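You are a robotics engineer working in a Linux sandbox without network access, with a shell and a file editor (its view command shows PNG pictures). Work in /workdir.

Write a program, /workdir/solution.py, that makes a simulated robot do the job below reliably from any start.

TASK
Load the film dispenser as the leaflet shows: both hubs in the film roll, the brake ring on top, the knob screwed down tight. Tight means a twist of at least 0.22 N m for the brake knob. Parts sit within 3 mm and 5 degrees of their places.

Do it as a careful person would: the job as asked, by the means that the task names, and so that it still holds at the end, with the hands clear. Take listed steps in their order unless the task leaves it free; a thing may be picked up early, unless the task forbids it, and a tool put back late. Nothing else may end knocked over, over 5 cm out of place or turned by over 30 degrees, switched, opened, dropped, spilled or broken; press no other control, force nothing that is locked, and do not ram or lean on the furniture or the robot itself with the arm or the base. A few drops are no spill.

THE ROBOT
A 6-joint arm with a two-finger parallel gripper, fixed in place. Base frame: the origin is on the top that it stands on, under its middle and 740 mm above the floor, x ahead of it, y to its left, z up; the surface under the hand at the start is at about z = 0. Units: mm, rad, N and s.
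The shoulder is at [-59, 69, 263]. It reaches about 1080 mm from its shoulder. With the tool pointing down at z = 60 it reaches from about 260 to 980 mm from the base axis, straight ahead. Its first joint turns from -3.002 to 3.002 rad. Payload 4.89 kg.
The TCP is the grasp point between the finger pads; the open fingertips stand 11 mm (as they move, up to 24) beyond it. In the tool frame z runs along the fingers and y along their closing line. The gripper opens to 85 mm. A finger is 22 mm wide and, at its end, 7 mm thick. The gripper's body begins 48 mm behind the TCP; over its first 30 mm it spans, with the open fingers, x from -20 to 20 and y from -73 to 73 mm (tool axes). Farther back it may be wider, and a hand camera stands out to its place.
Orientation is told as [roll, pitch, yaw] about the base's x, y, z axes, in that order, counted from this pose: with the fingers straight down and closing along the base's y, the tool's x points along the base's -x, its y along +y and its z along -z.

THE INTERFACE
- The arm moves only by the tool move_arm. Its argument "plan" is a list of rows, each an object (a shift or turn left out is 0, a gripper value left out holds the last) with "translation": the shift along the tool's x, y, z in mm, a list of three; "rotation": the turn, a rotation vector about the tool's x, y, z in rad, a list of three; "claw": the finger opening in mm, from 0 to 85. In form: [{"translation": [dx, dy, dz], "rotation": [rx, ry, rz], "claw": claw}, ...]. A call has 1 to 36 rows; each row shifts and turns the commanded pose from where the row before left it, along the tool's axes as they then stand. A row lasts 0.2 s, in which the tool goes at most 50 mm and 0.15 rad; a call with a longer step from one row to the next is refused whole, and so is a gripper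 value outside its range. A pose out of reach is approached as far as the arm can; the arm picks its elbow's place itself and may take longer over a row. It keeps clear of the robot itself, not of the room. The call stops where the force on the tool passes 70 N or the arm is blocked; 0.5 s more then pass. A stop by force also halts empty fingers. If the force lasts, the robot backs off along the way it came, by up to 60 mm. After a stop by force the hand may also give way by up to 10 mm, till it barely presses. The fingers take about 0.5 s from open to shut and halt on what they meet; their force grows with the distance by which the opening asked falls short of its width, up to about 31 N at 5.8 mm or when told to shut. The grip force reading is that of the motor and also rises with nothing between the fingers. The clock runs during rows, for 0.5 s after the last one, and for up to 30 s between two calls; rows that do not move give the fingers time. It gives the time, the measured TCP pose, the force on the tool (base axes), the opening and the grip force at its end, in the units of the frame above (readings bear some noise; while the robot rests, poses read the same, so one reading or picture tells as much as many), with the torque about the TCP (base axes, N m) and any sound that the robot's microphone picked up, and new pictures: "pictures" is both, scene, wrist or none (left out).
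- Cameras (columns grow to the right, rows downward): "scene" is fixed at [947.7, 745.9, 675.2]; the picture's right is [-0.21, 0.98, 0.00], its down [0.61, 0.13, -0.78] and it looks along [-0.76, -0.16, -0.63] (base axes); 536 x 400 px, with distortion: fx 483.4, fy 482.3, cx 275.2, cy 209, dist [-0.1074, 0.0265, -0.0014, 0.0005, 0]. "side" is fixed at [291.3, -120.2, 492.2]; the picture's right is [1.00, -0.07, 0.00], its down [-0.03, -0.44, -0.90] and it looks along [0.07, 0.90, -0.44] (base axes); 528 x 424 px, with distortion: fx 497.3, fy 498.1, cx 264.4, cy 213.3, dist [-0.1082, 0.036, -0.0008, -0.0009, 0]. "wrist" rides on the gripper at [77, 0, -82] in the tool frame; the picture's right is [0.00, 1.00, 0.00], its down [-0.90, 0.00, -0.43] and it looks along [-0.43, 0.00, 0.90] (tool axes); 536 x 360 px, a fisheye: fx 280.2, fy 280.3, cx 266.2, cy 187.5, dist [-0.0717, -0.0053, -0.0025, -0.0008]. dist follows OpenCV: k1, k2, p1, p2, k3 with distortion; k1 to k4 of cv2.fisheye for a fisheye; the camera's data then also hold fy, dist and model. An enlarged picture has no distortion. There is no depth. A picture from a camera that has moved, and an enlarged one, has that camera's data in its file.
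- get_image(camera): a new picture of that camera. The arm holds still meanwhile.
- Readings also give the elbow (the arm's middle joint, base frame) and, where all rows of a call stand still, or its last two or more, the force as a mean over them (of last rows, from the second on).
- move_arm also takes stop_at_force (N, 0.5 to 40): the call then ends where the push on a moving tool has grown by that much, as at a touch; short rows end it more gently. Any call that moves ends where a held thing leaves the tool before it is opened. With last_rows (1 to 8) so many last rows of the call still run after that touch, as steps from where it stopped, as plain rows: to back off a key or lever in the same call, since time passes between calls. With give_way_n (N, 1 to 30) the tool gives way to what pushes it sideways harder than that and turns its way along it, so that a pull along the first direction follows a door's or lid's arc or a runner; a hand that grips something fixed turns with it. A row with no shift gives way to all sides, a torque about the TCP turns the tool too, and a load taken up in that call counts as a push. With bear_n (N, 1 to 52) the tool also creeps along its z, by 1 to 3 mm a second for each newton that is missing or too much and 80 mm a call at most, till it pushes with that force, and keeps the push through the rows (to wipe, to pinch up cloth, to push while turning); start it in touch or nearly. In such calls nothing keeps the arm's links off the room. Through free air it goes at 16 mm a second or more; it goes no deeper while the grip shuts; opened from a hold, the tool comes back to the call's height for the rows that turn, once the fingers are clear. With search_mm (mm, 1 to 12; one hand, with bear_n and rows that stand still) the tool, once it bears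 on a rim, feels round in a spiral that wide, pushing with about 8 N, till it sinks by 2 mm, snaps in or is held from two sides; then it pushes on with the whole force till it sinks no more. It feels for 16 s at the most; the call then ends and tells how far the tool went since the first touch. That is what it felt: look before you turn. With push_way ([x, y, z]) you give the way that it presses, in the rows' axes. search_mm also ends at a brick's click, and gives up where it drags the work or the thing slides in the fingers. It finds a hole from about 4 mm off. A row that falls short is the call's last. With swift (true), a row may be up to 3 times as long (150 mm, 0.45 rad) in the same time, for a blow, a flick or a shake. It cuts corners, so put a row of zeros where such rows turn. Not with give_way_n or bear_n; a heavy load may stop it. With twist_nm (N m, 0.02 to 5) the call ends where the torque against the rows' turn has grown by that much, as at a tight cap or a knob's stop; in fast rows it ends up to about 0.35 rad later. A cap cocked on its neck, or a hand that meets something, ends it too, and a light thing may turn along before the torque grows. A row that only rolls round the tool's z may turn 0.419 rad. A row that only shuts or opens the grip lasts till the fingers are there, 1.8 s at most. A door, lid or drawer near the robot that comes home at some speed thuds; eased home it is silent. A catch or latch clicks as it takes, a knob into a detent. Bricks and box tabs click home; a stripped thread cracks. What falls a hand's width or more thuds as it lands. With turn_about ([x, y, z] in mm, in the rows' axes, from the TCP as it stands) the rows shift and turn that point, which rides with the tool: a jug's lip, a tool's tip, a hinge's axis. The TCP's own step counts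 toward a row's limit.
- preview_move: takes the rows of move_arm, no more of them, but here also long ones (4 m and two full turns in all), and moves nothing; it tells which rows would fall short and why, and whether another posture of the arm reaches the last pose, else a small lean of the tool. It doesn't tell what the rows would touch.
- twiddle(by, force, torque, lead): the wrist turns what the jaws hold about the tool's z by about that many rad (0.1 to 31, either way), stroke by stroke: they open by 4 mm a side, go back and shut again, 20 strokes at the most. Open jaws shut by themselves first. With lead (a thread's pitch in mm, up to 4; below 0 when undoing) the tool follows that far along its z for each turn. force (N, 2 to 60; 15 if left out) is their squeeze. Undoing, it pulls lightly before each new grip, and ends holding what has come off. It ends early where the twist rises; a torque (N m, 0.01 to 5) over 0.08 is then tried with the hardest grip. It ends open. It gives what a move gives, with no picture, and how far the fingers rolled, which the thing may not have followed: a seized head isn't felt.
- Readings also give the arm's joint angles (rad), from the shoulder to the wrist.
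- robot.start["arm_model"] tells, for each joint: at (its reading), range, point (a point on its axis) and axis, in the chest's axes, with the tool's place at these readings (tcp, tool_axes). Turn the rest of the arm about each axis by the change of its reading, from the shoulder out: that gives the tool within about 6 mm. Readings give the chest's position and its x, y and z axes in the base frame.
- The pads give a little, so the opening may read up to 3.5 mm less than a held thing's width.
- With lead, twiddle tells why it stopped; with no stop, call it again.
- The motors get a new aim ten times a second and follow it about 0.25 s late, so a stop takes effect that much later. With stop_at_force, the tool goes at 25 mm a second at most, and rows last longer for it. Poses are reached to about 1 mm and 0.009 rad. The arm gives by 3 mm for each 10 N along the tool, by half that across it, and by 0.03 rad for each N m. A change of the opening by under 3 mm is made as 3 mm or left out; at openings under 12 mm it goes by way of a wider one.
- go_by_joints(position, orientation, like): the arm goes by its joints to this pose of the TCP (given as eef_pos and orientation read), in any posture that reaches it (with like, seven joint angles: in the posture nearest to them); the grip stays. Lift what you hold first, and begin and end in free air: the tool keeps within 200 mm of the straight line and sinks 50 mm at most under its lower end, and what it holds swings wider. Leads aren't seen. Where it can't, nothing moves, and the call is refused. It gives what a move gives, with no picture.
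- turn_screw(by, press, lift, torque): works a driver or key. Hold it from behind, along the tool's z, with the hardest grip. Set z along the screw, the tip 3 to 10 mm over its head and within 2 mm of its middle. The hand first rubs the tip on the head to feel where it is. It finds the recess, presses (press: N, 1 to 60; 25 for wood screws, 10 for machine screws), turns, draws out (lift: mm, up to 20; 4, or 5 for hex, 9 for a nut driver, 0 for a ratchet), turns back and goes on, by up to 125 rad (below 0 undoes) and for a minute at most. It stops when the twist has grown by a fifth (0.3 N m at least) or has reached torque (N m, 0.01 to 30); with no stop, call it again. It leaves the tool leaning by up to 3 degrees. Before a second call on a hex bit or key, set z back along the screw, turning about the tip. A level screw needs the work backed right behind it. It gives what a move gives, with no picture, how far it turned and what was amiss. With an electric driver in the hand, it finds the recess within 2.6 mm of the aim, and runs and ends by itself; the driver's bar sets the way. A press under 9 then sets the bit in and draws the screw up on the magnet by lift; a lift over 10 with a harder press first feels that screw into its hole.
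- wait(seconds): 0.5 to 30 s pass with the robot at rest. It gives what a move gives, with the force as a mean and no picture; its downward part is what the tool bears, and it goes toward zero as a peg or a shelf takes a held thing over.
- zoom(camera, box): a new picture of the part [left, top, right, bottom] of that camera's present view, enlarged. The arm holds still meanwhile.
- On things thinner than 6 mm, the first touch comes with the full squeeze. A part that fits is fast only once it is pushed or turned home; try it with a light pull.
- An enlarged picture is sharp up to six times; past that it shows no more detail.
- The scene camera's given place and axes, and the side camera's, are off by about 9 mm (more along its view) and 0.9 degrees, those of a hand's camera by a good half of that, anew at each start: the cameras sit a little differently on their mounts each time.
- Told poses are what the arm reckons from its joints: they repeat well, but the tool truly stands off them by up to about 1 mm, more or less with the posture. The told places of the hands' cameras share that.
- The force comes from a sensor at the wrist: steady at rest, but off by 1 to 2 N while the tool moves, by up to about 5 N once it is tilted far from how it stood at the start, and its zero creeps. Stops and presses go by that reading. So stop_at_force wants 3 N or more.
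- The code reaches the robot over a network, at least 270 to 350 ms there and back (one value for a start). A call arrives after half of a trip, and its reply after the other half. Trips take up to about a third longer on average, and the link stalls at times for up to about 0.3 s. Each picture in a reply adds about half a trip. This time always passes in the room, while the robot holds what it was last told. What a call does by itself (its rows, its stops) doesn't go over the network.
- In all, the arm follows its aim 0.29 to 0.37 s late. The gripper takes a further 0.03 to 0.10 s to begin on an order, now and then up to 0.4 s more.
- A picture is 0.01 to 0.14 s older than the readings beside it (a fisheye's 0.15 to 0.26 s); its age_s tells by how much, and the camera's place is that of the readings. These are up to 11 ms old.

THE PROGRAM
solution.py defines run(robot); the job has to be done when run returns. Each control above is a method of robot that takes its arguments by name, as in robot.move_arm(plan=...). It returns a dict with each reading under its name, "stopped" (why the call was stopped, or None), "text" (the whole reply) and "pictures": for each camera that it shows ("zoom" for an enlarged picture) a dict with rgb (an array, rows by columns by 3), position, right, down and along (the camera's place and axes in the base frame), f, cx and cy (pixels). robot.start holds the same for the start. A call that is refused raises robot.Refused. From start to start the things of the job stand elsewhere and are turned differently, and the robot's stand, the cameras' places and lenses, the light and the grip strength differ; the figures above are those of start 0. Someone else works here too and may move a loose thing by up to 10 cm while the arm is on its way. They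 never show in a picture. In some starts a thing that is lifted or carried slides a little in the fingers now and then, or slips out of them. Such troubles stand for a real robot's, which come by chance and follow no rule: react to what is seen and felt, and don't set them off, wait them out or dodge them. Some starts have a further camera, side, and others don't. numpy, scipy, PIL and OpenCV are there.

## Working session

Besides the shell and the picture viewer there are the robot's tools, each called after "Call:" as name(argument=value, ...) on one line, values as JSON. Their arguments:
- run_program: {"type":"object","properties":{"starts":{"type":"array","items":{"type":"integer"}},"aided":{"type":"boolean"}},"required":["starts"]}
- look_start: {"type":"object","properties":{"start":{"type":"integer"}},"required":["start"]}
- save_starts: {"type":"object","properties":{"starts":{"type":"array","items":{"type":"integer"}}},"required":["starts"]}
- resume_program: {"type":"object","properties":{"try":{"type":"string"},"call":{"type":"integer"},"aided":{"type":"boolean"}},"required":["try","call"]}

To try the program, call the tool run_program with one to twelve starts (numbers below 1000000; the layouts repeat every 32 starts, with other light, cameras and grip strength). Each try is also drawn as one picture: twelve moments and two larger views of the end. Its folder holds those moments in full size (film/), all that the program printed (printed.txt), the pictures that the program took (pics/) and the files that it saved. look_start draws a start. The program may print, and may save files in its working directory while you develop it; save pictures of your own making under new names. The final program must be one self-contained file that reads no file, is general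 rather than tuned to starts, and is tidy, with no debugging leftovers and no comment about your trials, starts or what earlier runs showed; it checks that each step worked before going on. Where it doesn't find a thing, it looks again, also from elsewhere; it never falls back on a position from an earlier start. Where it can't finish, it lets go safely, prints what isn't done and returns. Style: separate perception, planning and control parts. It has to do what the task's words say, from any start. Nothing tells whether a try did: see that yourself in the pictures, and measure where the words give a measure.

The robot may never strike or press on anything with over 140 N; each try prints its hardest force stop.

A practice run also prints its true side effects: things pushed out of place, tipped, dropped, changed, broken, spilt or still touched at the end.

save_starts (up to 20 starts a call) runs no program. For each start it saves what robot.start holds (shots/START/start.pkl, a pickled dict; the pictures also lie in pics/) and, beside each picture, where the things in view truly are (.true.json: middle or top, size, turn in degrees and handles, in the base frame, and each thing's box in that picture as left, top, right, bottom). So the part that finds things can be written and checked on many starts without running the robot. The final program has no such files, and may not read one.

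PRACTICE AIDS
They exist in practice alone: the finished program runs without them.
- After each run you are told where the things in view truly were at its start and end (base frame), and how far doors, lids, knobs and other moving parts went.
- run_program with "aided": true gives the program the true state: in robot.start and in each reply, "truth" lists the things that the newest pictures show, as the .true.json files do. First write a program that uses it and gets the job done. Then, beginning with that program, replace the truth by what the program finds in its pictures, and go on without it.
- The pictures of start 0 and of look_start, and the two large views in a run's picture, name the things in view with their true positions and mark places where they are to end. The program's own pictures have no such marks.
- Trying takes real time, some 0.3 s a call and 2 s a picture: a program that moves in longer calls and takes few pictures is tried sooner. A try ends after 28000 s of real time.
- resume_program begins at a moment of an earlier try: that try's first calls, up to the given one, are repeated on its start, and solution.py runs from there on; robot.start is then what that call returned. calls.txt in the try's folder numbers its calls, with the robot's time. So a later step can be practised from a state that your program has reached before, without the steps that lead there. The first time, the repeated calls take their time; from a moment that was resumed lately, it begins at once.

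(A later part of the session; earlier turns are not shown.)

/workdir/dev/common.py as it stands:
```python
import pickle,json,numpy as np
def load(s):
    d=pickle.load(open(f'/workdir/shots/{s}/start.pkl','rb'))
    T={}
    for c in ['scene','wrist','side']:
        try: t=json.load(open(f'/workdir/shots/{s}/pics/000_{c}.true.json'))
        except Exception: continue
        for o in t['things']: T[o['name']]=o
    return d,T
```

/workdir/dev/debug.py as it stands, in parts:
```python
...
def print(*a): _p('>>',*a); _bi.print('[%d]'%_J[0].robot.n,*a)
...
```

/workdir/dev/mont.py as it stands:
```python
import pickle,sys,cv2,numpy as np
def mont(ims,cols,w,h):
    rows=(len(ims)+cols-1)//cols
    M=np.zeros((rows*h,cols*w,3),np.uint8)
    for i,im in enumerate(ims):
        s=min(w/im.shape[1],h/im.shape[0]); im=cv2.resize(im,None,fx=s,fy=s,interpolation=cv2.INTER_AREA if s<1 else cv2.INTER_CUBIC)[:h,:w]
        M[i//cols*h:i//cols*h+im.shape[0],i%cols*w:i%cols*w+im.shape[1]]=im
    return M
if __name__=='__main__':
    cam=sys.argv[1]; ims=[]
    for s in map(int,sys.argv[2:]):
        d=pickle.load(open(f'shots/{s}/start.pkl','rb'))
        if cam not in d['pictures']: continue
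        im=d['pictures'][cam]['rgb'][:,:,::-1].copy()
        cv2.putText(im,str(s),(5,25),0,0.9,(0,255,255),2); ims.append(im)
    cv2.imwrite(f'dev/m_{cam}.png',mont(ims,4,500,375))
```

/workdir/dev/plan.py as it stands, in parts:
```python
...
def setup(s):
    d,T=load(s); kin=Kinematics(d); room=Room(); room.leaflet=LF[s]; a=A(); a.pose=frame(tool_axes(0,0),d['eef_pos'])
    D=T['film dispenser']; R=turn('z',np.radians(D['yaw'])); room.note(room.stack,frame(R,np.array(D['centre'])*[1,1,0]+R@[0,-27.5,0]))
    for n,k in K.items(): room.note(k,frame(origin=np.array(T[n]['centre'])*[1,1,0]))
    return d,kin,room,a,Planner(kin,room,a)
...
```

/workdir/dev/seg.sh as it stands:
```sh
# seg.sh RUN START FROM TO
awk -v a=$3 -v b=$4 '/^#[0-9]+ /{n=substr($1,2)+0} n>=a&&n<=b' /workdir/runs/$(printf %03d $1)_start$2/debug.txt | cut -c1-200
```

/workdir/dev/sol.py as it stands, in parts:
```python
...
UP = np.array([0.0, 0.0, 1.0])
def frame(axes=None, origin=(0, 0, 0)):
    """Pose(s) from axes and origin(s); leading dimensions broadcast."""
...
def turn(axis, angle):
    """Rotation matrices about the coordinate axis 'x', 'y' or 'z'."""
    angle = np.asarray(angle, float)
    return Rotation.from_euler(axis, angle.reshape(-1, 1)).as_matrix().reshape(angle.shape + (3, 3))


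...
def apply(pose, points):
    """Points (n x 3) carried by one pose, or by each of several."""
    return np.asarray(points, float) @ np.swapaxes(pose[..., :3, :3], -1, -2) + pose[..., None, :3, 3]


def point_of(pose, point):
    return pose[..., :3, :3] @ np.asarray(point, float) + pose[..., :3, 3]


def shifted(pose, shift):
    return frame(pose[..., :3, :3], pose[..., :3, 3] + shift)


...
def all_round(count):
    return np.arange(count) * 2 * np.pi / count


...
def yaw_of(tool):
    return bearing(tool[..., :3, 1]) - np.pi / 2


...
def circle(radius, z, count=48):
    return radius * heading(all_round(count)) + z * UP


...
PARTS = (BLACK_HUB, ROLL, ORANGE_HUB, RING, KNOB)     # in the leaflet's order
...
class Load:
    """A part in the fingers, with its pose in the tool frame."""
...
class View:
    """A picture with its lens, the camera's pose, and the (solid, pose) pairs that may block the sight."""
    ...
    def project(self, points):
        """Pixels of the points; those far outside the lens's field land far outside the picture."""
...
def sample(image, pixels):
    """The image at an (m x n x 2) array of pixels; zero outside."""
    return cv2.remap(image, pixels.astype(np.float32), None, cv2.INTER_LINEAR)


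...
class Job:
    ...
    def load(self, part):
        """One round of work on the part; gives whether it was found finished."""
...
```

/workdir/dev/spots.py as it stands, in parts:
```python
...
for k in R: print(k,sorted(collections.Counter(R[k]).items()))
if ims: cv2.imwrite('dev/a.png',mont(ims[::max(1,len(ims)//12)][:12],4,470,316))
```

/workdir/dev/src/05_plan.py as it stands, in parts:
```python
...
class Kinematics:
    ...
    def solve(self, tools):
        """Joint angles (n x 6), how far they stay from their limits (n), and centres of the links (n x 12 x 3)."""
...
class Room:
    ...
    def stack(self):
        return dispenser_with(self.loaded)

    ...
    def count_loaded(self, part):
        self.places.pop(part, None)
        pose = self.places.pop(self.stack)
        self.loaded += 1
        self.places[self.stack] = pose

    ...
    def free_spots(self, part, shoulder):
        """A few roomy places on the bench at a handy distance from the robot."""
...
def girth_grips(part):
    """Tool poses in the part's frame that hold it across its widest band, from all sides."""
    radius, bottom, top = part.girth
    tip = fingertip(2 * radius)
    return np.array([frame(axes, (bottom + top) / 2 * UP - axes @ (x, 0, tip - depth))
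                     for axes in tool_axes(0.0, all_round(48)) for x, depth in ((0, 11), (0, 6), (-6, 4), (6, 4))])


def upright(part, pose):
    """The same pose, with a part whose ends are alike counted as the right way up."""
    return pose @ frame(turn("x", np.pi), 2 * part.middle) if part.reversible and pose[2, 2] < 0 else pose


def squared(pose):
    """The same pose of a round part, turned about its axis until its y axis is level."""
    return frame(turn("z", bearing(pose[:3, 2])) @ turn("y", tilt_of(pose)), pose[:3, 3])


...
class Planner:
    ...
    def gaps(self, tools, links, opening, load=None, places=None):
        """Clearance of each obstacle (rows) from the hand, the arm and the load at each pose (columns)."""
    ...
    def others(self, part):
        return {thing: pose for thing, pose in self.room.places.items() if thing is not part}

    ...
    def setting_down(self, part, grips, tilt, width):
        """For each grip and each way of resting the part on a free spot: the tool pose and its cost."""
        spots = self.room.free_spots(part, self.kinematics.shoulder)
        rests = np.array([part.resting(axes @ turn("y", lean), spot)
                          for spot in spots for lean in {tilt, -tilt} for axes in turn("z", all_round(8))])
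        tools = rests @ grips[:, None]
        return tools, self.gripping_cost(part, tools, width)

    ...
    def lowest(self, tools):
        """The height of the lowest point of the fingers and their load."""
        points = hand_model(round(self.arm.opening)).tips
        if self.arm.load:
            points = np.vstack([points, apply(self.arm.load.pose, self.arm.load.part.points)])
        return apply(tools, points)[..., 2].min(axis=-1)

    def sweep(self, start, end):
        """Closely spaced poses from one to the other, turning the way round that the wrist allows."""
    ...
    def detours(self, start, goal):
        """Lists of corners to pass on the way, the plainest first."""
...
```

Call:
run_program(starts=[16,23,26,29,30,31,4,6,10,14,27,3], aided=true)

```text
start 16: the program ran to its end; ended at 684 s after 294 calls; force stops 0; side effects: none; picture: runs/015_start16/film.png
truly, at the start (base frame, mm): film dispenser middle [821.0, 256.0, 80.0], turned 164.0 degrees; black hub middle [602.0, 278.0, 16.0], turned 134.0 degrees; stretch film roll middle [1046.0, 193.0, 50.0], turned -109.0 degrees; orange hub middle [672.0, 92.0, 17.0], turned -23.0 degrees; brake ring middle [584.0, 142.0, 5.0], turned 93.0 degrees; brake knob middle [472.0, 329.0, 13.0], turned -119.0 degrees
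truly, at the end (base frame, mm): film dispenser middle [821.0, 257.0, 80.0], turned 165.0 degrees; black hub middle [828.0, 283.0, 30.0], turned 34.0 degrees; stretch film roll middle [828.0, 283.0, 74.0], turned -67.0 degrees; orange hub middle [828.0, 284.0, 119.0], turned -135.0 degrees; brake ring middle [827.0, 283.0, 141.0], turned 54.0 degrees; brake knob middle [828.0, 283.0, 158.0], turned 58.0 degrees; leaflet middle [840.0, 515.0, 133.0], turned -14.0 degrees
[111] Setback: the orange hub left the fingers.
[157] Setback: the orange hub left the fingers.
[294] The dispenser is loaded and its knob is tight.
[294] END t 682.2

start 23: the program ran to its end; ended at 471 s after 193 calls; force stops 0; side effects: none; picture: runs/015_start23/film.png
truly, at the start (base frame, mm): film dispenser middle [70.0, 562.0, 80.0], turned -114.0 degrees; black hub middle [201.0, 396.0, 16.0], turned 177.0 degrees; stretch film roll middle [136.0, 688.0, 50.0], turned 69.0 degrees; orange hub middle [346.0, 534.0, 17.0], turned 131.0 degrees; brake ring middle [209.0, 519.0, 5.0], turned -144.0 degrees; brake knob middle [-119.0, 287.0, 13.0], turned -83.0 degrees; leaflet middle [-69.0, 742.0, 133.0], turned 45.0 degrees
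truly, at the end (base frame, mm): film dispenser middle [69.0, 561.0, 80.0], turned -113.0 degrees; black hub middle [43.0, 572.0, 30.0], turned 87.0 degrees; stretch film roll middle [44.0, 572.0, 74.0], turned 8.0 degrees; orange hub middle [44.0, 572.0, 119.0], turned 159.0 degrees; brake ring middle [43.0, 572.0, 141.0], turned -131.0 degrees; brake knob middle [43.0, 572.0, 158.0], turned 110.0 degrees; leaflet middle [-69.0, 742.0, 133.0], turned 45.0 degrees
[193] The dispenser is loaded and its knob is tight.
[193] END t 469.8

start 26: the program ran to its end; ended at 855 s after 403 calls; force stops 0; side effects: none; picture: runs/015_start26/film.png
truly, at the start (base frame, mm): film dispenser middle [512.0, 573.0, 80.0], turned 48.0 degrees; black hub middle [345.0, 772.0, 16.0], turned 109.0 degrees; stretch film roll middle [573.0, 729.0, 50.0], turned -132.0 degrees; orange hub middle [423.0, 893.0, 17.0], turned -148.0 degrees; brake ring middle [76.0, 482.0, 5.0], turned -142.0 degrees; brake knob middle [262.0, 740.0, 13.0], turned -42.0 degrees
truly, at the end (base frame, mm): film dispenser middle [513.0, 572.0, 80.0], turned 47.0 degrees; black hub middle [533.0, 553.0, 30.0], turned 61.0 degrees; stretch film roll middle [533.0, 553.0, 74.0], turned -170.0 degrees; orange hub middle [533.0, 553.0, 119.0], turned -143.0 degrees; brake ring middle [533.0, 553.0, 141.0], turned -175.0 degrees; brake knob middle [533.0, 553.0, 158.0], turned 114.0 degrees
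[125] Setback: the orange hub left the fingers.
[147] Setback: the fingers could not get round the orange hub.
[155] Setback: the fingers could not get round the orange hub.
[190] Setback: the orange hub left the fingers.
[245] Setback: the brake ring left the fingers.
[294] Setback: the brake knob left the fingers.
[314] Setback: the brake knob left the fingers.
[360] Setback: the brake knob left the fingers.
[403] The dispenser is loaded and its knob is tight.
[403] END t 853.4

start 29: the program ran to its end; ended at 619 s after 263 calls; force stops 0; side effects: none; picture: runs/015_start29/film.png
truly, at the start (base frame, mm): film dispenser middle [656.0, -401.0, 80.0], turned -47.0 degrees; black hub middle [569.0, -205.0, 16.0], turned -120.0 degrees; stretch film roll middle [948.0, -516.0, 50.0], turned -96.0 degrees; orange hub middle [802.0, -548.0, 17.0], turned 57.0 degrees; brake ring middle [701.0, -225.0, 5.0], turned -24.0 degrees; brake knob middle [466.0, -302.0, 13.0], turned -83.0 degrees; leaflet middle [886.0, -176.0, 133.0], turned -44.0 degrees
truly, at the end (base frame, mm): film dispenser middle [653.0, -401.0, 80.0], turned -48.0 degrees; black hub middle [633.0, -420.0, 30.0], turned -118.0 degrees; stretch film roll middle [633.0, -420.0, 74.0], turned -179.0 degrees; orange hub middle [633.0, -420.0, 119.0], turned -106.0 degrees; brake ring middle [633.0, -420.0, 141.0], turned -33.0 degrees; brake knob middle [633.0, -420.0, 158.0], turned -83.0 degrees; leaflet middle [886.0, -176.0, 133.0], turned -44.0 degrees
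[49] Setback: the black hub was not where it had been seen.
[123] Setback: the orange hub left the fingers.
[263] The dispenser is loaded and its knob is tight.
[263] END t 617.2

start 30: the program ran to its end; ended at 285 s after 170 calls; force stops 0; side effects: film roll is still touched; picture: runs/015_start30/film.png
truly, at the start (base frame, mm): film dispenser middle [178.0, -468.0, 80.0], turned -43.0 degrees; black hub middle [192.0, -269.0, 16.0], turned 120.0 degrees; stretch film roll middle [337.0, -642.0, 50.0], turned -20.0 degrees; orange hub middle [196.0, -760.0, 17.0], turned 68.0 degrees; brake ring middle [362.0, -364.0, 5.0], turned 6.0 degrees; brake knob middle [381.0, -482.0, 13.0], turned -11.0 degrees
truly, at the end (base frame, mm): film dispenser middle [178.0, -468.0, 80.0], turned -43.0 degrees; black hub middle [159.0, -488.0, 30.0], turned 45.0 degrees; stretch film roll middle [284.0, -591.0, 227.0], turned 35.0 degrees; orange hub middle [196.0, -760.0, 17.0], turned 68.0 degrees; brake ring middle [362.0, -364.0, 5.0], turned 6.0 degrees; brake knob middle [381.0, -482.0, 13.0], turned -11.0 degrees; leaflet middle [576.0, -483.0, 133.0], turned -91.0 degrees
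[87] Setback: the film roll was not where it had been seen.
[99] Setback: the film roll left the fingers.
[124] Setback: there is no clear way to the next pose.
[125] Setback: there is no clear way to the next pose.
[126] Setback: there is no clear way to the next pose.
[127] Setback: the film roll left the fingers.
[161] Setback: there is no clear way to the next pose.
[162] Setback: there is no clear way to the next pose.
[163] Setback: there is no clear way to the next pose.
[164] Setback: there is no clear way to the next pose.
[165] Setback: there is no clear way to the next pose.
[166] Setback: there is no clear way to the next pose.
[167] Setback: there is no clear way to the next pose.
[168] Setback: there is no clear way to the next pose.
[169] Setback: there is no clear way to the next pose.
[170] Setback: there is no clear way to the next pose.
[170] Setback: there is no clear way to the next pose.
[170] Setback: there is no clear way to the next pose.
[170] Setback: there is no clear way to the next pose.
[170] Setback: there is no clear way to the next pose.
[170] Setback: there is no clear way to the next pose.
[170] Setback: there is no clear way to the next pose.
[170] Setback: there is no clear way to the next pose.
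[170] Setback: there is no clear way to the next pose.
[170] Setback: there is no clear way to the next pose.
[170] Setback: there is no clear way to the next pose.
[170] Setback: there is no clear way to the next pose.
[170] Setback: there is no clear way to the next pose.
[170] Setback: there is no clear way to the next pose.
[170] Setback: there is no clear way to the next pose.
[170] Setback: there is no clear way to the next pose.
[170] Setback: there is no clear way to the next pose.
[170] Not done: film roll, orange hub, brake ring, brake knob.
[170] END t 285.2

start 31: the program ran to its end; ended at 501 s after 201 calls; force stops 0; side effects: none; picture: runs/015_start31/film.png
truly, at the start (base frame, mm): film dispenser middle [584.0, -141.0, 80.0], turned -113.0 degrees; black hub middle [309.0, 9.0, 16.0], turned 153.0 degrees; stretch film roll middle [751.0, -277.0, 50.0], turned -129.0 degrees; orange hub middle [341.0, -158.0, 17.0], turned -160.0 degrees; brake ring middle [566.0, -326.0, 5.0], turned 65.0 degrees; brake knob middle [537.0, 35.0, 13.0], turned -93.0 degrees
truly, at the end (base frame, mm): film dispenser middle [582.0, -140.0, 80.0], turned -113.0 degrees; black hub middle [556.0, -130.0, 30.0], turned -96.0 degrees; stretch film roll middle [556.0, -130.0, 74.0], turned 53.0 degrees; orange hub middle [557.0, -130.0, 119.0], turned -142.0 degrees; brake ring middle [556.0, -129.0, 141.0], turned 67.0 degrees; brake knob middle [556.0, -129.0, 158.0], turned 109.0 degrees; leaflet middle [683.0, 125.0, 133.0], turned -46.0 degrees
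[201] The dispenser is loaded and its knob is tight.
[201] END t 499.3

start 4: the program ran to its end; ended at 656 s after 284 calls; force stops 0; side effects: none; picture: runs/015_start4/film.png
truly, at the start (base frame, mm): film dispenser middle [185.0, 507.0, 80.0], turned 54.0 degrees; black hub middle [332.0, 725.0, 16.0], turned -99.0 degrees; stretch film roll middle [492.0, 667.0, 50.0], turned -17.0 degrees; orange hub middle [488.0, 841.0, 17.0], turned -120.0 degrees; brake ring middle [381.0, 823.0, 5.0], turned -127.0 degrees; brake knob middle [356.0, 541.0, 13.0], turned -166.0 degrees
truly, at the end (base frame, mm): film dispenser middle [186.0, 504.0, 80.0], turned 52.0 degrees; black hub middle [207.0, 487.0, 30.0], turned -16.0 degrees; stretch film roll middle [207.0, 487.0, 74.0], turned -1.0 degrees; orange hub middle [208.0, 487.0, 119.0], turned -116.0 degrees; brake ring middle [208.0, 488.0, 141.0], turned -131.0 degrees; brake knob middle [207.0, 488.0, 158.0], turned -67.0 degrees
[55] Setback: the black hub left the fingers.
[132] Setback: it is not clear how the film roll sits in the fingers.
[137] Setback: the arm did not get to its pose.
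[142] Setback: the arm did not get to its pose.
[145] Setback: the film roll left the fingers.
[197] Setback: the orange hub was not where it had been seen.
[284] The dispenser is loaded and its knob is tight.
[284] END t 654.4

start 6: the program ran to its end; ended at 643 s after 380 calls; force stops 0; side effects: film knob on the floor; picture: runs/015_start6/film.png
truly, at the start (base frame, mm): film dispenser middle [211.0, -527.0, 80.0], turned 59.0 degrees; black hub middle [270.0, -325.0, 16.0], turned 149.0 degrees; stretch film roll middle [235.0, -799.0, 50.0], turned -34.0 degrees; orange hub middle [56.0, -698.0, 17.0], turned 42.0 degrees; brake ring middle [293.0, -236.0, 5.0], turned -107.0 degrees; brake knob middle [263.0, -148.0, 13.0], turned -105.0 degrees; leaflet middle [475.0, -482.0, 133.0], turned -96.0 degrees
truly, at the end (base frame, mm): film dispenser middle [211.0, -527.0, 80.0], turned 59.0 degrees; black hub middle [234.0, -541.0, 30.0], turned 132.0 degrees; stretch film roll middle [235.0, -541.0, 74.0], turned -162.0 degrees; orange hub middle [235.0, -542.0, 119.0], turned 58.0 degrees; brake ring middle [235.0, -541.0, 141.0], turned -117.0 degrees; brake knob middle [-271.0, -520.0, -727.0], turned -179.0 degrees
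[88] Setback: the film roll left the fingers.
[153] Setback: the film roll was not where it had been seen.
[273] Setback: the brake knob left the fingers.
[323] Setback: the brake knob is nowhere to be seen.
[364] Setback: the brake knob is nowhere to be seen.
[380] Setback: there is no clear way to the next pose.
[380] Setback: there is no clear way to the next pose.
[380] Setback: there is no clear way to the next pose.
[380] Setback: there is no clear way to the next pose.
[380] Setback: there is no clear way to the next pose.
[380] Setback: there is no clear way to the next pose.
[380] Setback: there is no clear way to the next pose.
[380] Setback: there is no clear way to the next pose.
[380] Setback: there is no clear way to the next pose.
[380] Setback: there is no clear way to the next pose.
[380] Setback: there is no clear way to the next pose.
[380] Setback: there is no clear way to the next pose.
[380] Not done: brake knob.
[380] END t 642.5

start 10: the program ran to its end; ended at 526 s after 216 calls; force stops 0; side effects: none; picture: runs/015_start10/film.png
truly, at the start (base frame, mm): film dispenser middle [355.0, 808.0, 80.0], turned -109.0 degrees; black hub middle [460.0, 415.0, 16.0], turned 134.0 degrees; stretch film roll middle [558.0, 857.0, 50.0], turned 167.0 degrees; orange hub middle [592.0, 691.0, 17.0], turned -26.0 degrees; brake ring middle [319.0, 530.0, 5.0], turned -41.0 degrees; brake knob middle [295.0, 630.0, 13.0], turned -20.0 degrees
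truly, at the end (base frame, mm): film dispenser middle [353.0, 808.0, 80.0], turned -108.0 degrees; black hub middle [327.0, 817.0, 30.0], turned 98.0 degrees; stretch film roll middle [327.0, 817.0, 74.0], turned -157.0 degrees; orange hub middle [327.0, 817.0, 119.0], turned -7.0 degrees; brake ring middle [327.0, 817.0, 141.0], turned -67.0 degrees; brake knob middle [327.0, 817.0, 158.0], turned 160.0 degrees; leaflet middle [180.0, 956.0, 133.0], turned 50.0 degrees
[130] Setback: the orange hub was not where it had been seen.
[216] The dispenser is loaded and its knob is tight.
[216] END t 524.7

start 14: the program ran to its end; ended at 523 s after 205 calls; force stops 0; side effects: none; picture: runs/015_start14/film.png
truly, at the start (base frame, mm): film dispenser middle [877.0, 328.0, 80.0], turned -65.0 degrees; black hub middle [641.0, 126.0, 16.0], turned -27.0 degrees; stretch film roll middle [1029.0, 155.0, 50.0], turned 22.0 degrees; orange hub middle [842.0, 184.0, 17.0], turned 120.0 degrees; brake ring middle [755.0, 171.0, 5.0], turned -47.0 degrees; brake knob middle [457.0, 304.0, 13.0], turned 153.0 degrees
truly, at the end (base frame, mm): film dispenser middle [841.0, 297.0, 80.0], turned -55.0 degrees; black hub middle [819.0, 280.0, 30.0], turned -44.0 degrees; stretch film roll middle [819.0, 281.0, 74.0], turned 36.0 degrees; orange hub middle [819.0, 281.0, 119.0], turned -62.0 degrees; brake ring middle [819.0, 281.0, 141.0], turned -90.0 degrees; brake knob middle [819.0, 281.0, 158.0], turned -22.0 degrees; leaflet middle [769.0, 581.0, 133.0], turned 0.0 degrees
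[60] Setback: the black hub left the fingers.
[82] Setback: the film dispenser was not where it had been seen.
[205] The dispenser is loaded and its knob is tight.
[205] END t 521.3

start 27: the program ran to its end; ended at 502 s after 194 calls; force stops 0; side effects: none; picture: runs/015_start27/film.png
truly, at the start (base frame, mm): film dispenser middle [242.0, 745.0, 80.0], turned -165.0 degrees; black hub middle [166.0, 467.0, 16.0], turned 158.0 degrees; stretch film roll middle [317.0, 581.0, 50.0], turned -132.0 degrees; orange hub middle [260.0, 413.0, 17.0], turned -157.0 degrees; brake ring middle [11.0, 506.0, 5.0], turned -22.0 degrees; brake knob middle [169.0, 601.0, 13.0], turned -59.0 degrees
truly, at the end (base frame, mm): film dispenser middle [241.0, 746.0, 80.0], turned -164.0 degrees; black hub middle [233.0, 772.0, 30.0], turned 45.0 degrees; stretch film roll middle [233.0, 773.0, 74.0], turned 168.0 degrees; orange hub middle [233.0, 773.0, 119.0], turned -158.0 degrees; brake ring middle [234.0, 773.0, 141.0], turned -67.0 degrees; brake knob middle [233.0, 772.0, 158.0], turned 151.0 degrees; leaflet middle [-118.0, 699.0, 133.0], turned 46.0 degrees
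[194] The dispenser is loaded and its knob is tight.
[194] END t 500.1

start 3: the program ran to its end; ended at 541 s after 224 calls; force stops 0; side effects: none; picture: runs/015_start3/film.png
truly, at the start (base frame, mm): film dispenser middle [939.0, 84.0, 80.0], turned -146.0 degrees; black hub middle [502.0, 184.0, 16.0], turned -27.0 degrees; stretch film roll middle [868.0, 366.0, 50.0], turned -33.0 degrees; orange hub middle [788.0, 154.0, 17.0], turned 138.0 degrees; brake ring middle [638.0, 207.0, 5.0], turned -67.0 degrees; brake knob middle [800.0, 256.0, 13.0], turned 84.0 degrees
truly, at the end (base frame, mm): film dispenser middle [936.0, 86.0, 80.0], turned -146.0 degrees; black hub middle [921.0, 108.0, 30.0], turned 11.0 degrees; stretch film roll middle [920.0, 109.0, 74.0], turned -30.0 degrees; orange hub middle [920.0, 109.0, 119.0], turned -179.0 degrees; brake ring middle [920.0, 109.0, 141.0], turned -23.0 degrees; brake knob middle [920.0, 109.0, 158.0], turned 84.0 degrees
[97] Setback: the film roll left the fingers.
[224] The dispenser is loaded and its knob is tight.
[224] END t 539.0
```

```bash
cd /workdir && python dev/drops.py 15; bash dev/seg.sh 15 30 113 128 | cut -c1-150; echo; bash dev/seg.sh 15 30 158 163| cut -c1-150
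```

```text
015_start14 black hub from [848. 312. 187.] at [848. 312. 167.] 7 5 end [822. 282.  14.] tilt 0 dist 40
015_start16 orange hub from [672.  92.  66.] at [672.  92. 228.] 31 6 end [578.  36.  33.] tilt 176 dist 109
015_start16 orange hub from [670. 279.  62.] at [670. 280. 222.] 17 6 end [674. 334.  34.] tilt 180 dist 54
015_start26 orange hub from [424. 892.  68.] at [423. 891. 223.] 36 5 end [430. 895.  16.] tilt 69 dist 8
015_start26 orange hub from [203. 654. 226.] at [203. 654.  79.] 15 14 end [208. 662.  -0.] tilt 0 dist 10
015_start26 brake ring from [ 75. 482.  46.] at [396. 564. 207.] 21 16 end [368. 552.  -0.] tilt 0 dist 30
015_start26 brake knob from [263. 741.  48.] at [304. 711. 211.] 17 8 end [234. 840.  25.] tilt 178 dist 147
015_start26 brake knob from [245. 835.  28.] at [244. 836.  48.] 2 2 end [294. 730.  19.] tilt 90 dist 117
015_start26 brake knob from [240. 569.  48.] at [240. 569. 211.] 23 6 end [238. 569.  -0.] tilt 0 dist 2
015_start29 orange hub from [ 802. -548.   66.] at [ 779. -512.  230.] 36 13 end [ 825. -333.   33.] tilt 180 dist 185
015_start3 film roll from [866. 367. 120.] at [866. 367. 238.] 15 4 end [868. 364.   1.] tilt 0 dist 3
015_start30 film roll from [ 291. -558.  117.] at [ 222. -503.  280.] 19 14 end [ 334. -651.   30.] tilt 90 dist 185
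015_start30 film roll from [ 310. -616.  101.] at [ 310. -616.  120.] 3 3 end [ 255. -551.   29.] tilt 90 dist 86
015_start4 black hub from [335. 719.  56.] at [322. 668. 219.] 17 8 end [386. 643.  25.] tilt 119 dist 69
015_start4 film roll from [270. 600. 137.] at [270. 601. 233.] 12 3 end [268. 594.   0.] tilt 0 dist 7
015_start6 film roll from [ 235. -801.  118.] at [ 214. -626.  279.] 19 13 end [ 357. -683.   29.] tilt 90 dist 153
015_start6 brake knob from [  60. -690.   48.] at [  67. -685.  210.] 36 8 end [-144. -469.   19.] tilt 180 dist 302
#115 move 1 t188 [ 293.2 -652.3 349.7] F [0.4, -1.0, -0.6] Tz 0.0 w 78.4
#118 move 26 t200 [ 330.3 -643.6 84.4] F [0.7, -0.9, 1.6] Tz 0.02 w 78.4
 confirm film roll log 38 m 0.97 [ 333.4 -651.3 28.3] t89.5 moved [-0.8 -0.7 -1.2] ERR [ 0.9 -0.2 0.7] tilt 90 0.2s
#120 move 1 t202 [ 329.1 -645.7 82.6] F [0.0, -0.2, 1.7] Tz 0.01 w 78.4
#121 move 12 t206 [ 309.4 -615.9 40.2] F [0.9, -1.4, 1.2] Tz 0.01 w 78.4
 confirm film roll log 39 m 0.93 [ 333.7 -651.1 28.6] t89.7 moved [0.4 0.2 0.3] ERR [ 1.2 -0. 0.9] tilt 90 0.2s
#123 move 1 t208 [ 309.7 -616. 40.4] F [0.0, -1.5, 1.7] Tz -0.07 w 56.0
#124 move 3 t210 [ 309.8 -616.2 59.9] F [0.4, -1.7, -0.4] Tz -0.04 w 56.0
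SET_DOWN film roll
>> Setback: there is no clear way to the next pose.
#125 move 3 t212 [ 310.1 -616.6 79.9] F [0.4, -0.7, -1.0] Tz 0.0 w 56.0
SET_DOWN film roll
>> Setback: there is no clear way to the next pose.
#126 move 3 t213 [ 310. -616.4 100.6] F [-0.1, -0.7, 0.5] Tz -0.03 w 56.0
SET_DOWN film roll
>> Setback: there is no clear way to the next pose.
#127 move 3 t215 [ 310.1 -616.4 120.3] F [0.0, -1.2, -0.3] Tz -0.04 w 27.5 heard: thud stopped in row 3: the held thing left the tool; the commanded p
>> Setback: the film roll left the fingers.
#128 move 5 t217 [ 310.1 -616.2 208. ] F [0.4, -1.6, 1.3] Tz -0.02 w 0.0
INSPECT_SPINDLE film roll

#158 move 12 t267 [ 288. -597.2 43.1] F [0.8, -1.1, 1.3] Tz 0.05 w 78.4
 confirm film roll log 52 m 0.96 [ 256.8 -550.4 28.9] t90.1 moved [ 0.8 -0.3 1. ] ERR [ 0.6 -0.3 0.9] tilt 90 0.2s
#160 move 1 t270 [ 288.2 -597.2 43.2] F [0.6, -1.0, 1.9] Tz 0.04 w 55.7
#161 move 3 t271 [ 288.2 -596.9 63.2] F [0.7, -0.5, -0.1] Tz 0.04 w 55.7
SET_DOWN film roll
>> Setback: there is no clear way to the next pose.
#162 move 3 t273 [ 288.2 -597.3 82.5] F [0.3, -1.1, 0.0] Tz -0.02 w 55.7
SET_DOWN film roll
>> Setback: there is no clear way to the next pose.
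#163 move 3 t274 [ 288.1 -597.2 102.9] F [0.9, -1.9, 0.2] Tz -0.01 w 55.7
SET_DOWN film roll
>> Setback: there is no clear way to the next pose.
```

```bash
cd /workdir && bash dev/seg.sh 15 4 124 146 | cut -c1-190; echo; bash dev/seg.sh 15 26 132 160 | cut -c1-150
```

```text
#125 move 1 t211 [491.7 667.7 96.9] F [-0.2, 0.0, 1.2] Tz 0.02 w 55.7
#126 move 3 t212 [491.4 667.6 117.7] F [0.4, 0.2, 0.6] Tz -0.01 w 55.2
THREAD film roll
#128 move 18 t217 [248.9 500.3 278.1] F [0.7, 0.3, -0.8] Tz 0.0 w 55.2
 confirm film dispenser log 36 m 0.95 [207.5 490.9 -0.2] t0.0 moved [ 0.2 0. -0.2] ERR [ 0.2 -0. 0.2] tilt 0 0.2s
#130 move 3 t220 [207.4 491.2 279.6] F [1.0, -0.2, -1.6] Tz 0.0 w 55.2
 in_hand film roll log 37 m 0.32 None true [208.0, 491.0, 212.0] tilt 0 0.8s
#132 wait 0 t222 [207.4 491.2 279.2] F [0.9, 0.2, -1.3] Tz 0.0 w 55.2
>> Setback: it is not clear how the film roll sits in the fingers.
#133 move 3 t224 [207.4 491.1 300. ] F [0.5, 0.6, -0.9] Tz -0.01 w 55.2
SET_DOWN film roll
#135 move 9 t227 [329.1 660.6 278.8] F [0.3, 0.5, -0.9] Tz 0.0 w 55.2
#137 move 14 t236 [331.3 661.5 117.7] F [-1.3, 0.6, 1.4] Tz 0.01 w 55.2 stopped in row 14 FORCE
>> Setback: the arm did not get to its pose.
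#138 move 2 t237 [331.1 661.2 137.8] F [0.1, -0.3, -1.3] Tz -0.01 w 55.2
SET_DOWN film roll
#140 move 9 t240 [269.6 600.3 278.8] F [0.6, 0.3, -0.7] Tz -0.01 w 55.2
#142 move 14 t249 [270.2 601. 117.4] F [-0.1, 0.6, 0.7] Tz -0.01 w 55.2 stopped in row 14 FORCE
>> Setback: the arm did not get to its pose.
#143 move 3 t250 [269.8 600.5 137. ] F [0.1, 0.0, -1.5] Tz 0.0 w 55.2
SET_DOWN film roll
#145 move 12 t252 [270.1 600.7 233.4] F [0.5, 0.4, 0.0] Tz -0.01 w 0.0 stopped in row 3: the held thing left the tool; the commanded pose is now the measured one
>> Setback: the film roll left the fingers.
INSPECT_SPINDLE film roll
#146 move 1 t254 [270.1 600.6 233.2] F [0.3, 0.7, 0.1] Tz -0.01 w 85.1

#136 move 31 t221 [508.7 771.8 227.5] F [0.5, -0.5, -0.7] Tz 0.04 w 85.1
spots wrist 12 [[442.0, 908.0, 9.0]]
 examine orange hub log 41 m 0.98 [430.4 894.9 15.7] t69.5 ERR [ 0.3 0.6 -0.3] tilt 69 0.6s
PICK_UP orange hub
 pick None
#139 move 1 t225 [508.6 771.8 227.5] F [0.6, -0.4, -0.6] Tz 0.04 w 0.0
#141 move 10 t228 [377.7 830.7 207.1] F [0.7, -0.6, -2.1] Tz 0.08 w 0.0
#143 move 16 t237 [400.6 887.3 31.7] F [0.8, -1.1, -1.5] Tz 0.13 w 0.0
#144 move 13 t241 [449.3 886.6 31.7] F [-0.2, -0.8, -1.9] Tz 0.06 w 0.0
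#145 move 5 t242 [399.2 886.7 31.5] F [0.8, -0.5, -1.7] Tz 0.08 w 0.0
LOCATE orange hub
spots wrist 13 [[502.0, 914.0, 9.0]]
 examine orange hub log 42 m 0.83 [470.7 893.9 15.3] t70.0 ERR [0.6 0.5 0.1] tilt 70 0.5s
>> Setback: the fingers could not get round the orange hub.
PICK_UP orange hub
 pick None
#148 move 9 t247 [399. 886.8 207.1] F [0.4, -0.9, -2.1] Tz 0.07 w 0.0
#151 move 16 t256 [442.5 870.2 31. ] F [0.2, -0.7, -1.6] Tz 0.07 w 0.0
#152 move 13 t260 [487.3 889.4 30.6] F [0.4, -1.0, -1.9] Tz 0.09 w 0.0
#153 move 5 t262 [442.3 869.8 31.3] F [1.0, -0.7, -1.6] Tz 0.11 w 0.0
LOCATE orange hub
spots wrist 14 [[538.0, 938.0, 9.0]]
 examine orange hub log 43 m 0.94 [505.8 903.2 15.7] t69.8 ERR [0.8 0.8 0.6] tilt 70 0.5s
>> Setback: the fingers could not get round the orange hub.
PICK_UP orange hub
 pick lean 0.88 roll -2.6 w 50 release 1.217457745207976
#156 move 1 t265 [442.5 870. 32.1] F [0.3, -0.7, 0.8] Tz 0.09 w 73.3
#159 move 34 t273 [474.8 891.6 65.4] F [0.1, -1.4, -2.8] Tz 0.14 w 72.4
 confirm orange hub log 44 m 0.93 [505.3 903. 16.1] t69.7 moved [-0.6 -0.2 0.4] ERR [0.2 0.6 1. ] tilt 70 0.2s
```

```bash
cd /workdir && bash dev/seg.sh 15 6 240 276 | grep -v "^ [ce]" | cut -c1-150;  bash dev/seg.sh 15 6 366 380 | grep "^#" | cut -c1-250
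```

```text
#241 move 1 t403 [ 278.5 -567.8 272.2] F [0.9, 0.4, 0.1] Tz 0.0 w 64.0
#243 move 15 t408 [ 274.6 -153.2 203.3] F [0.8, 0.4, 0.9] Tz 0.03 w 64.0
#245 move 11 t414 [ 276.1 -154.1 82.6] F [0.8, 0.8, 1.1] Tz 0.04 w 64.0
#247 move 1 t416 [ 276.6 -154.8 83.8] F [1.0, 0.6, 0.3] Tz 0.02 w 64.0
#248 move 12 t419 [ 265.5 -150.6 29.5] F [1.0, 0.6, 0.5] Tz 0.03 w 64.0
#250 move 1 t422 [ 264.9 -149.6 29.9] F [1.0, 0.5, 0.7] Tz 0.03 w 41.6
#251 move 3 t424 [ 265. -149.7 49.6] F [0.6, 0.6, 0.1] Tz 0.03 w 41.6
SET_DOWN brake knob
#253 move 24 t430 [ 60.4 -690.6 212.6] F [1.0, 0.8, 0.2] Tz 0.05 w 41.3
#255 move 14 t438 [ 61.3 -692.2 44.9] F [0.8, 0.4, 0.6] Tz 0.04 w 41.3
#256 move 10 t442 [ 60.7 -690.6 29.5] F [1.2, 0.5, 0.6] Tz 0.05 w 41.3 stopped in row 10 FORCE
let_go foot -146.1
#257 move 1 t443 [ 60.8 -690.7 29.5] F [0.7, 0.4, 0.4] Tz 0.04 w 60.2
#258 move 3 t444 [ 70.1 -698.9 82.9] F [1.1, 0.5, 0.2] Tz 0.03 w 60.2
#259 wait 0 t446 [ 69.8 -699.1 83. ] F [1.1, 0.2, 0.5] Tz 0.03 w 60.2
LOCATE brake knob
spots wrist 15 [[52.0, -682.0, 4.0], [-140.0, -820.0, 4.0]]
PICK_UP brake knob
 pick lean -0.00 roll 2.1 w 42 release None
#262 move 1 t449 [ 69.8 -699.2 83. ] F [1.3, 0.3, 0.6] Tz 0.02 w 64.0
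#265 move 6 t452 [ 60.2 -690.4 82.2] F [0.5, 0.2, -0.2] Tz 0.01 w 64.0
#267 move 1 t454 [ 58.5 -690.2 83.2] F [0.9, 0.1, -0.1] Tz 0.02 w 64.0
#268 move 12 t458 [ 60.6 -690.2 27.9] F [0.7, 0.5, 0.4] Tz 0.02 w 64.0
#270 move 1 t461 [ 60.6 -690.2 28.2] F [0.7, 0.2, 0.3] Tz 0.01 w 40.6
#271 move 3 t462 [ 60.5 -689.9 48.2] F [0.2, 0.2, -0.6] Tz 0.0 w 40.6
THREAD brake knob
#273 move 36 t465 [ 67. -684.7 210.4] F [0.5, -0.1, -0.4] Tz 0.02 w 0.0 heard: thud stopped in row 8: the held thing left the tool; the commanded pose
>> Setback: the brake knob left the fingers.
INSPECT_SPINDLE brake knob
#274 move 1 t467 [ 67. -684.7 210.3] F [0.3, -0.2, -0.3] Tz 0.02 w 85.1 heard: thud, thud
#276 move 13 t471 [ 283.5 -554. 292.5] F [1.0, 0.7, 0.9] Tz 0.04 w 85.1
 on_spindle brake knob log 70 m 0.23 None true [-271.0, -520.0, -727.0] tilt 180 1.5s
LOCATE brake knob
spots wrist 16 [[-158.0, -748.0, 4.0]]
spots scene 17 [[-212.0, -220.0, 4.0], [-218.0, -328.0, 4.0], [-200.0, -484.0, 4.0]]
spots side 18 [[-146.0, -346.0, 4.0]]
#366 move 13 t617 [ 279.3 -516.9 292.5] F [0.5, 0.6, 1.1] Tz 0.02 w 85.1
#375 move 22 t633 [ -73.5 -436.8 248.3] F [1.8, 1.1, 1.2] Tz 0.12 w 85.1
#380 move 1 t642 [ -73.5 -436.8 248.2] F [2.1, 1.2, 1.1] Tz 0.15 w 64.0
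```

```bash
cd /workdir && cat > dev/t.py <<'E'
import sys; sys.path.insert(0,'dev')
from plan import *
from mont import mont
G=np.stack(np.meshgrid(np.arange(-900,900,6.),np.arange(300,-900,-6.),[0.]),-1)[:,:,0]; ims=[]; Y=[]
for s in range(32):
    d,kin,room,a,pl=setup(s); B=np.linalg.inv(room.leaflet)
    im=0
    for cam in('scene','side','wrist'):
        if cam in d['pictures']:
            v=View(d['pictures'][cam]); x=sample(v.rgb,v.project(apply(room.leaflet,G.reshape(-1,3))).reshape(G.shape[:2]+(2,)))
            im=x if cam=='scene' else np.where(im.sum(2,keepdims=True)==0,x,im)
    im=im[:,:,::-1].copy(); P=apply(B,np.array(list(room.landmarks.values())+[kin.shoulder])); Y.append(P[:,:2])
    for y in(-400,-600): cv2.line(im,(0,(300-y)//6),(300,(300-y)//6),(0,255,255))
    for i,p in enumerate(P): cv2.circle(im,(int((p[0]+900)/6),int((300-p[1])/6)),3,(255,0,0) if i==0 else (0,0,255) if i==6 else (0,255,0),-1)
    cv2.putText(im,str(s),(3,15),0,.6,(0,255,255),2); ims.append(im)
cv2.imwrite('dev/a.png',mont(ims[:30],6,300,200)); Y=np.array(Y)
for i in range(7): print(i,np.percentile(Y[:,i,1],[0,10,25,50,75,100]).round(),np.percentile(np.abs(Y[:,i,0]),[50,90,100]).round())
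E
python dev/t.py
```

```text
0 [-397. -369. -263. -137. -113.  -94.] [ 85. 181. 318.]
1 [-453. -367. -315. -219. -158. -117.] [134. 243. 306.]
2 [-425. -338. -299. -232. -110.  -24.] [207. 345. 496.]
3 [-377. -348. -308. -275. -185.  -86.] [150. 321. 531.]
4 [-387. -335. -273. -221. -118.  -38.] [ 94. 239. 300.]
5 [-430. -324. -278. -189. -140.  -22.] [158. 306. 357.]
6 [-572. -506. -482. -399. -365.  -96.] [589. 767. 825.]
```

View /workdir/dev/a.png

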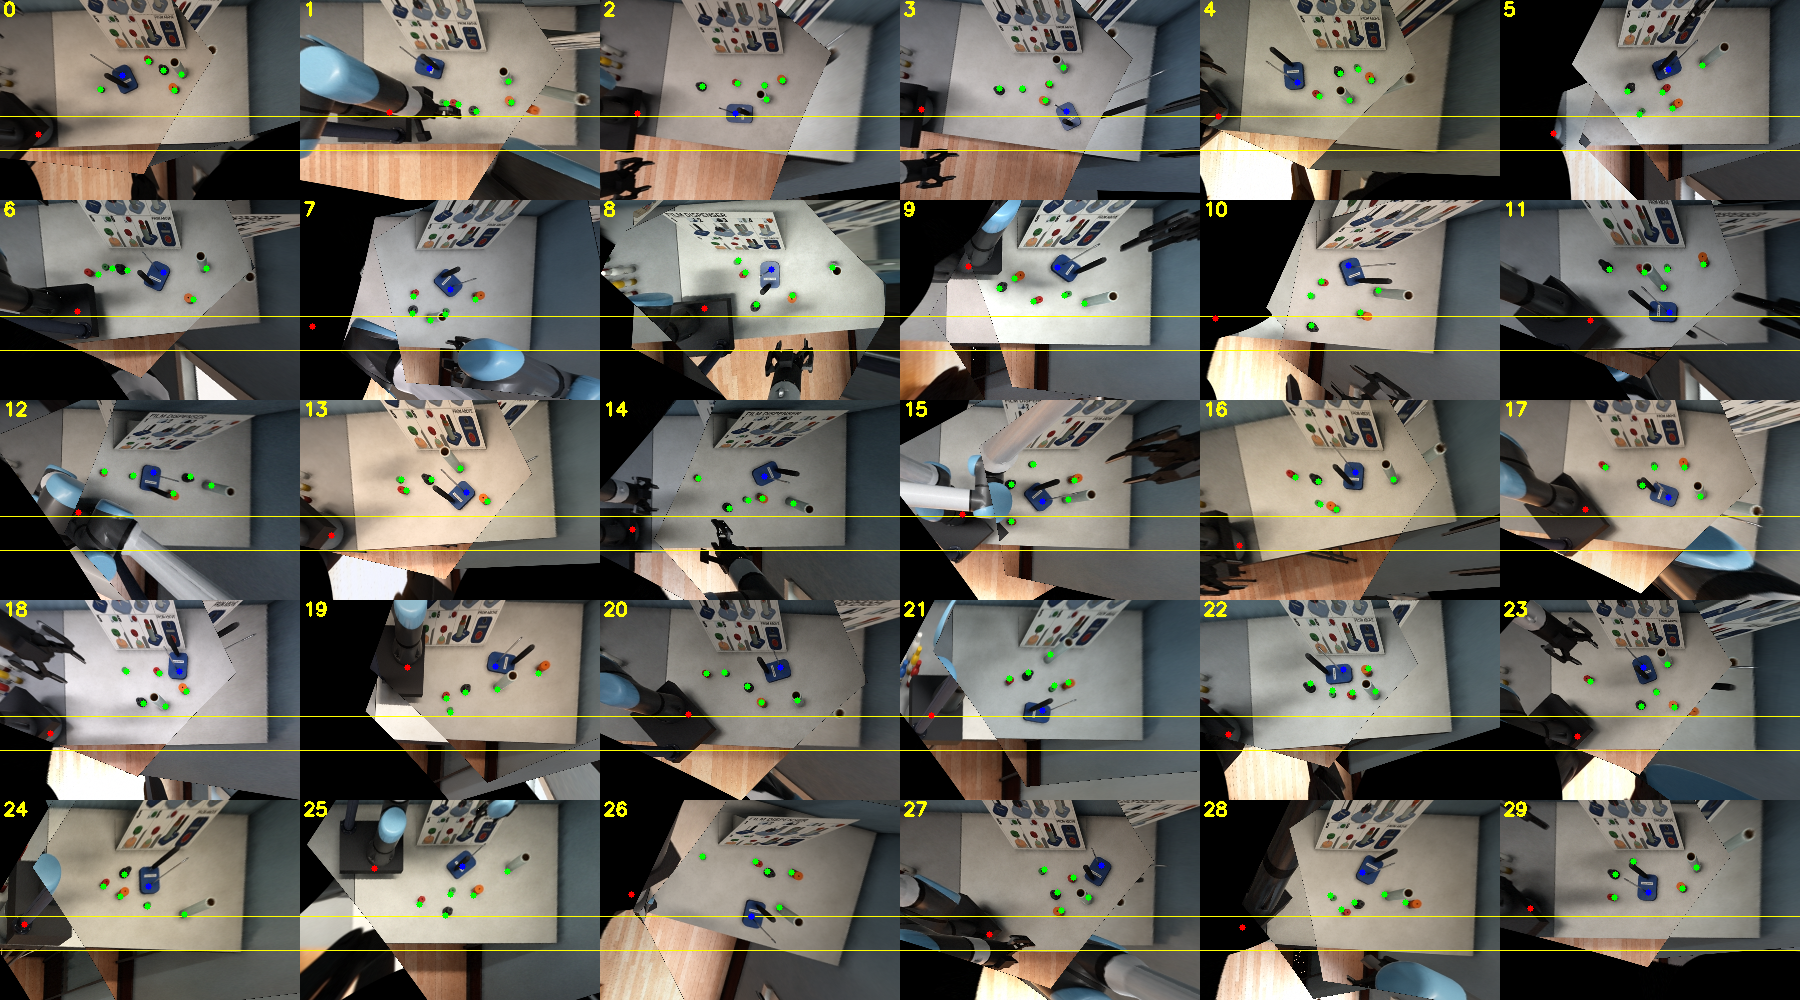

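```bash
cd /workdir && cat > dev/rp.py <<'E'
import sys,glob; sys.path.insert(0,'dev')
from plan import *
def state(run,s,i):
    d,kin,room,a,pl=setup(s%32); e=pickle.load(open(f'runs/{run:03d}_start{s}/log.pkl','rb'))[i]
    for p in PARTS[:e['n']]: room.count_loaded(p)
    for t in list(room.places):
        if t.name in e['places']: room.places[t]=e['places'][t.name]
    part=[p for p in PARTS if p.name==e['name']][0]; room.places[part]=e['pose']; a.pose=e['tool']; a.opening=e['opening']
    return kin,room,a,pl,part
def hold(room,a,part): a.load=Load(part,np.linalg.inv(a.pose)@upright(part,room.places.pop(part))); a.opening=2*part.girth[0]
E
cat > dev/t.py <<'E'
from rp import *
kin,room,a,pl,part=state(15,30,52); hold(room,a,part)
grip=np.linalg.inv(a.load.pose); grip=frame(turn('z',-yaw_of(grip)))@grip; print(grip)
T,c=pl.setting_down(part,grip[None],0.0,56); print(c,room.free_spots(part,kin.shoulder))
for t in T[0][np.argsort(c[0])[:4]]:
    g=shifted(t,15*UP); print(kin.solve(np.array([a.pose,g]))[0])
    for corners in pl.detours(a.pose,g):
        legs=[pl.sweep(x,y) for x,y in zip([a.pose]+corners,corners+[g])]; tools=np.concatenate([a.pose[None]]+legs); j,sp,l=kin.solve(tools)
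        G=np.vstack([pl.gaps(tools,l,56,a.load),pl.lowest(tools)]); bad=np.flatnonzero(G.min(1)<=np.minimum(G[:,[0,-1]].min(1),17)-2)
        print('%.2f'%sp.min(),bad,G.min(1)[bad].round(),end='; ')
    print()
kin,room,a,pl,part=state(15,26,41); print(point_of(np.linalg.inv(room.leaflet),room.places[part][:3,3]),room.places[part][:3,2])
tools=squared(room.places[part])@frame(turn('z',all_round(2)))@girth_grips(part)[::4,None]; tools=tools.reshape(-1,4,4); tools=tools[tools[:,2,2]<-.35]
j,sp,l=kin.solve(tools); G=pl.gaps(tools,l,72,places=pl.others(part)); print(np.c_[tools[:,:3,2],sp,G.min(0),G.argmin(0)][::3])
E
PYTHONPATH=dev python dev/t.py
```

```text
Traceback (most recent call last):
  File "/workdir/dev/t.py", line 1, in <module>
    from rp import *
  File "/workdir/dev/rp.py", line 2, in <module>
    from plan import *
  File "/workdir/dev/plan.py", line 2, in <module>
    exec(''.join(open(f'dev/src/{f}').read() for f in['01_head.py','02_models.py','03_fit.py','04_eyes.py','05_plan.py']))
    ~~~~^^^^^^^^^^^^^^^^^^^^^^^^^^^^^^^^^^^^^^^^^^^^^^^^^^^^^^^^^^^^^^^^^^^^^^^^^^^^^^^^^^^^^^^^^^^^^^^^^^^^^^^^^^^^^^^^^^
  File "<string>", line 10, in <module>
ModuleNotFoundError: No module named 'cv2'
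```

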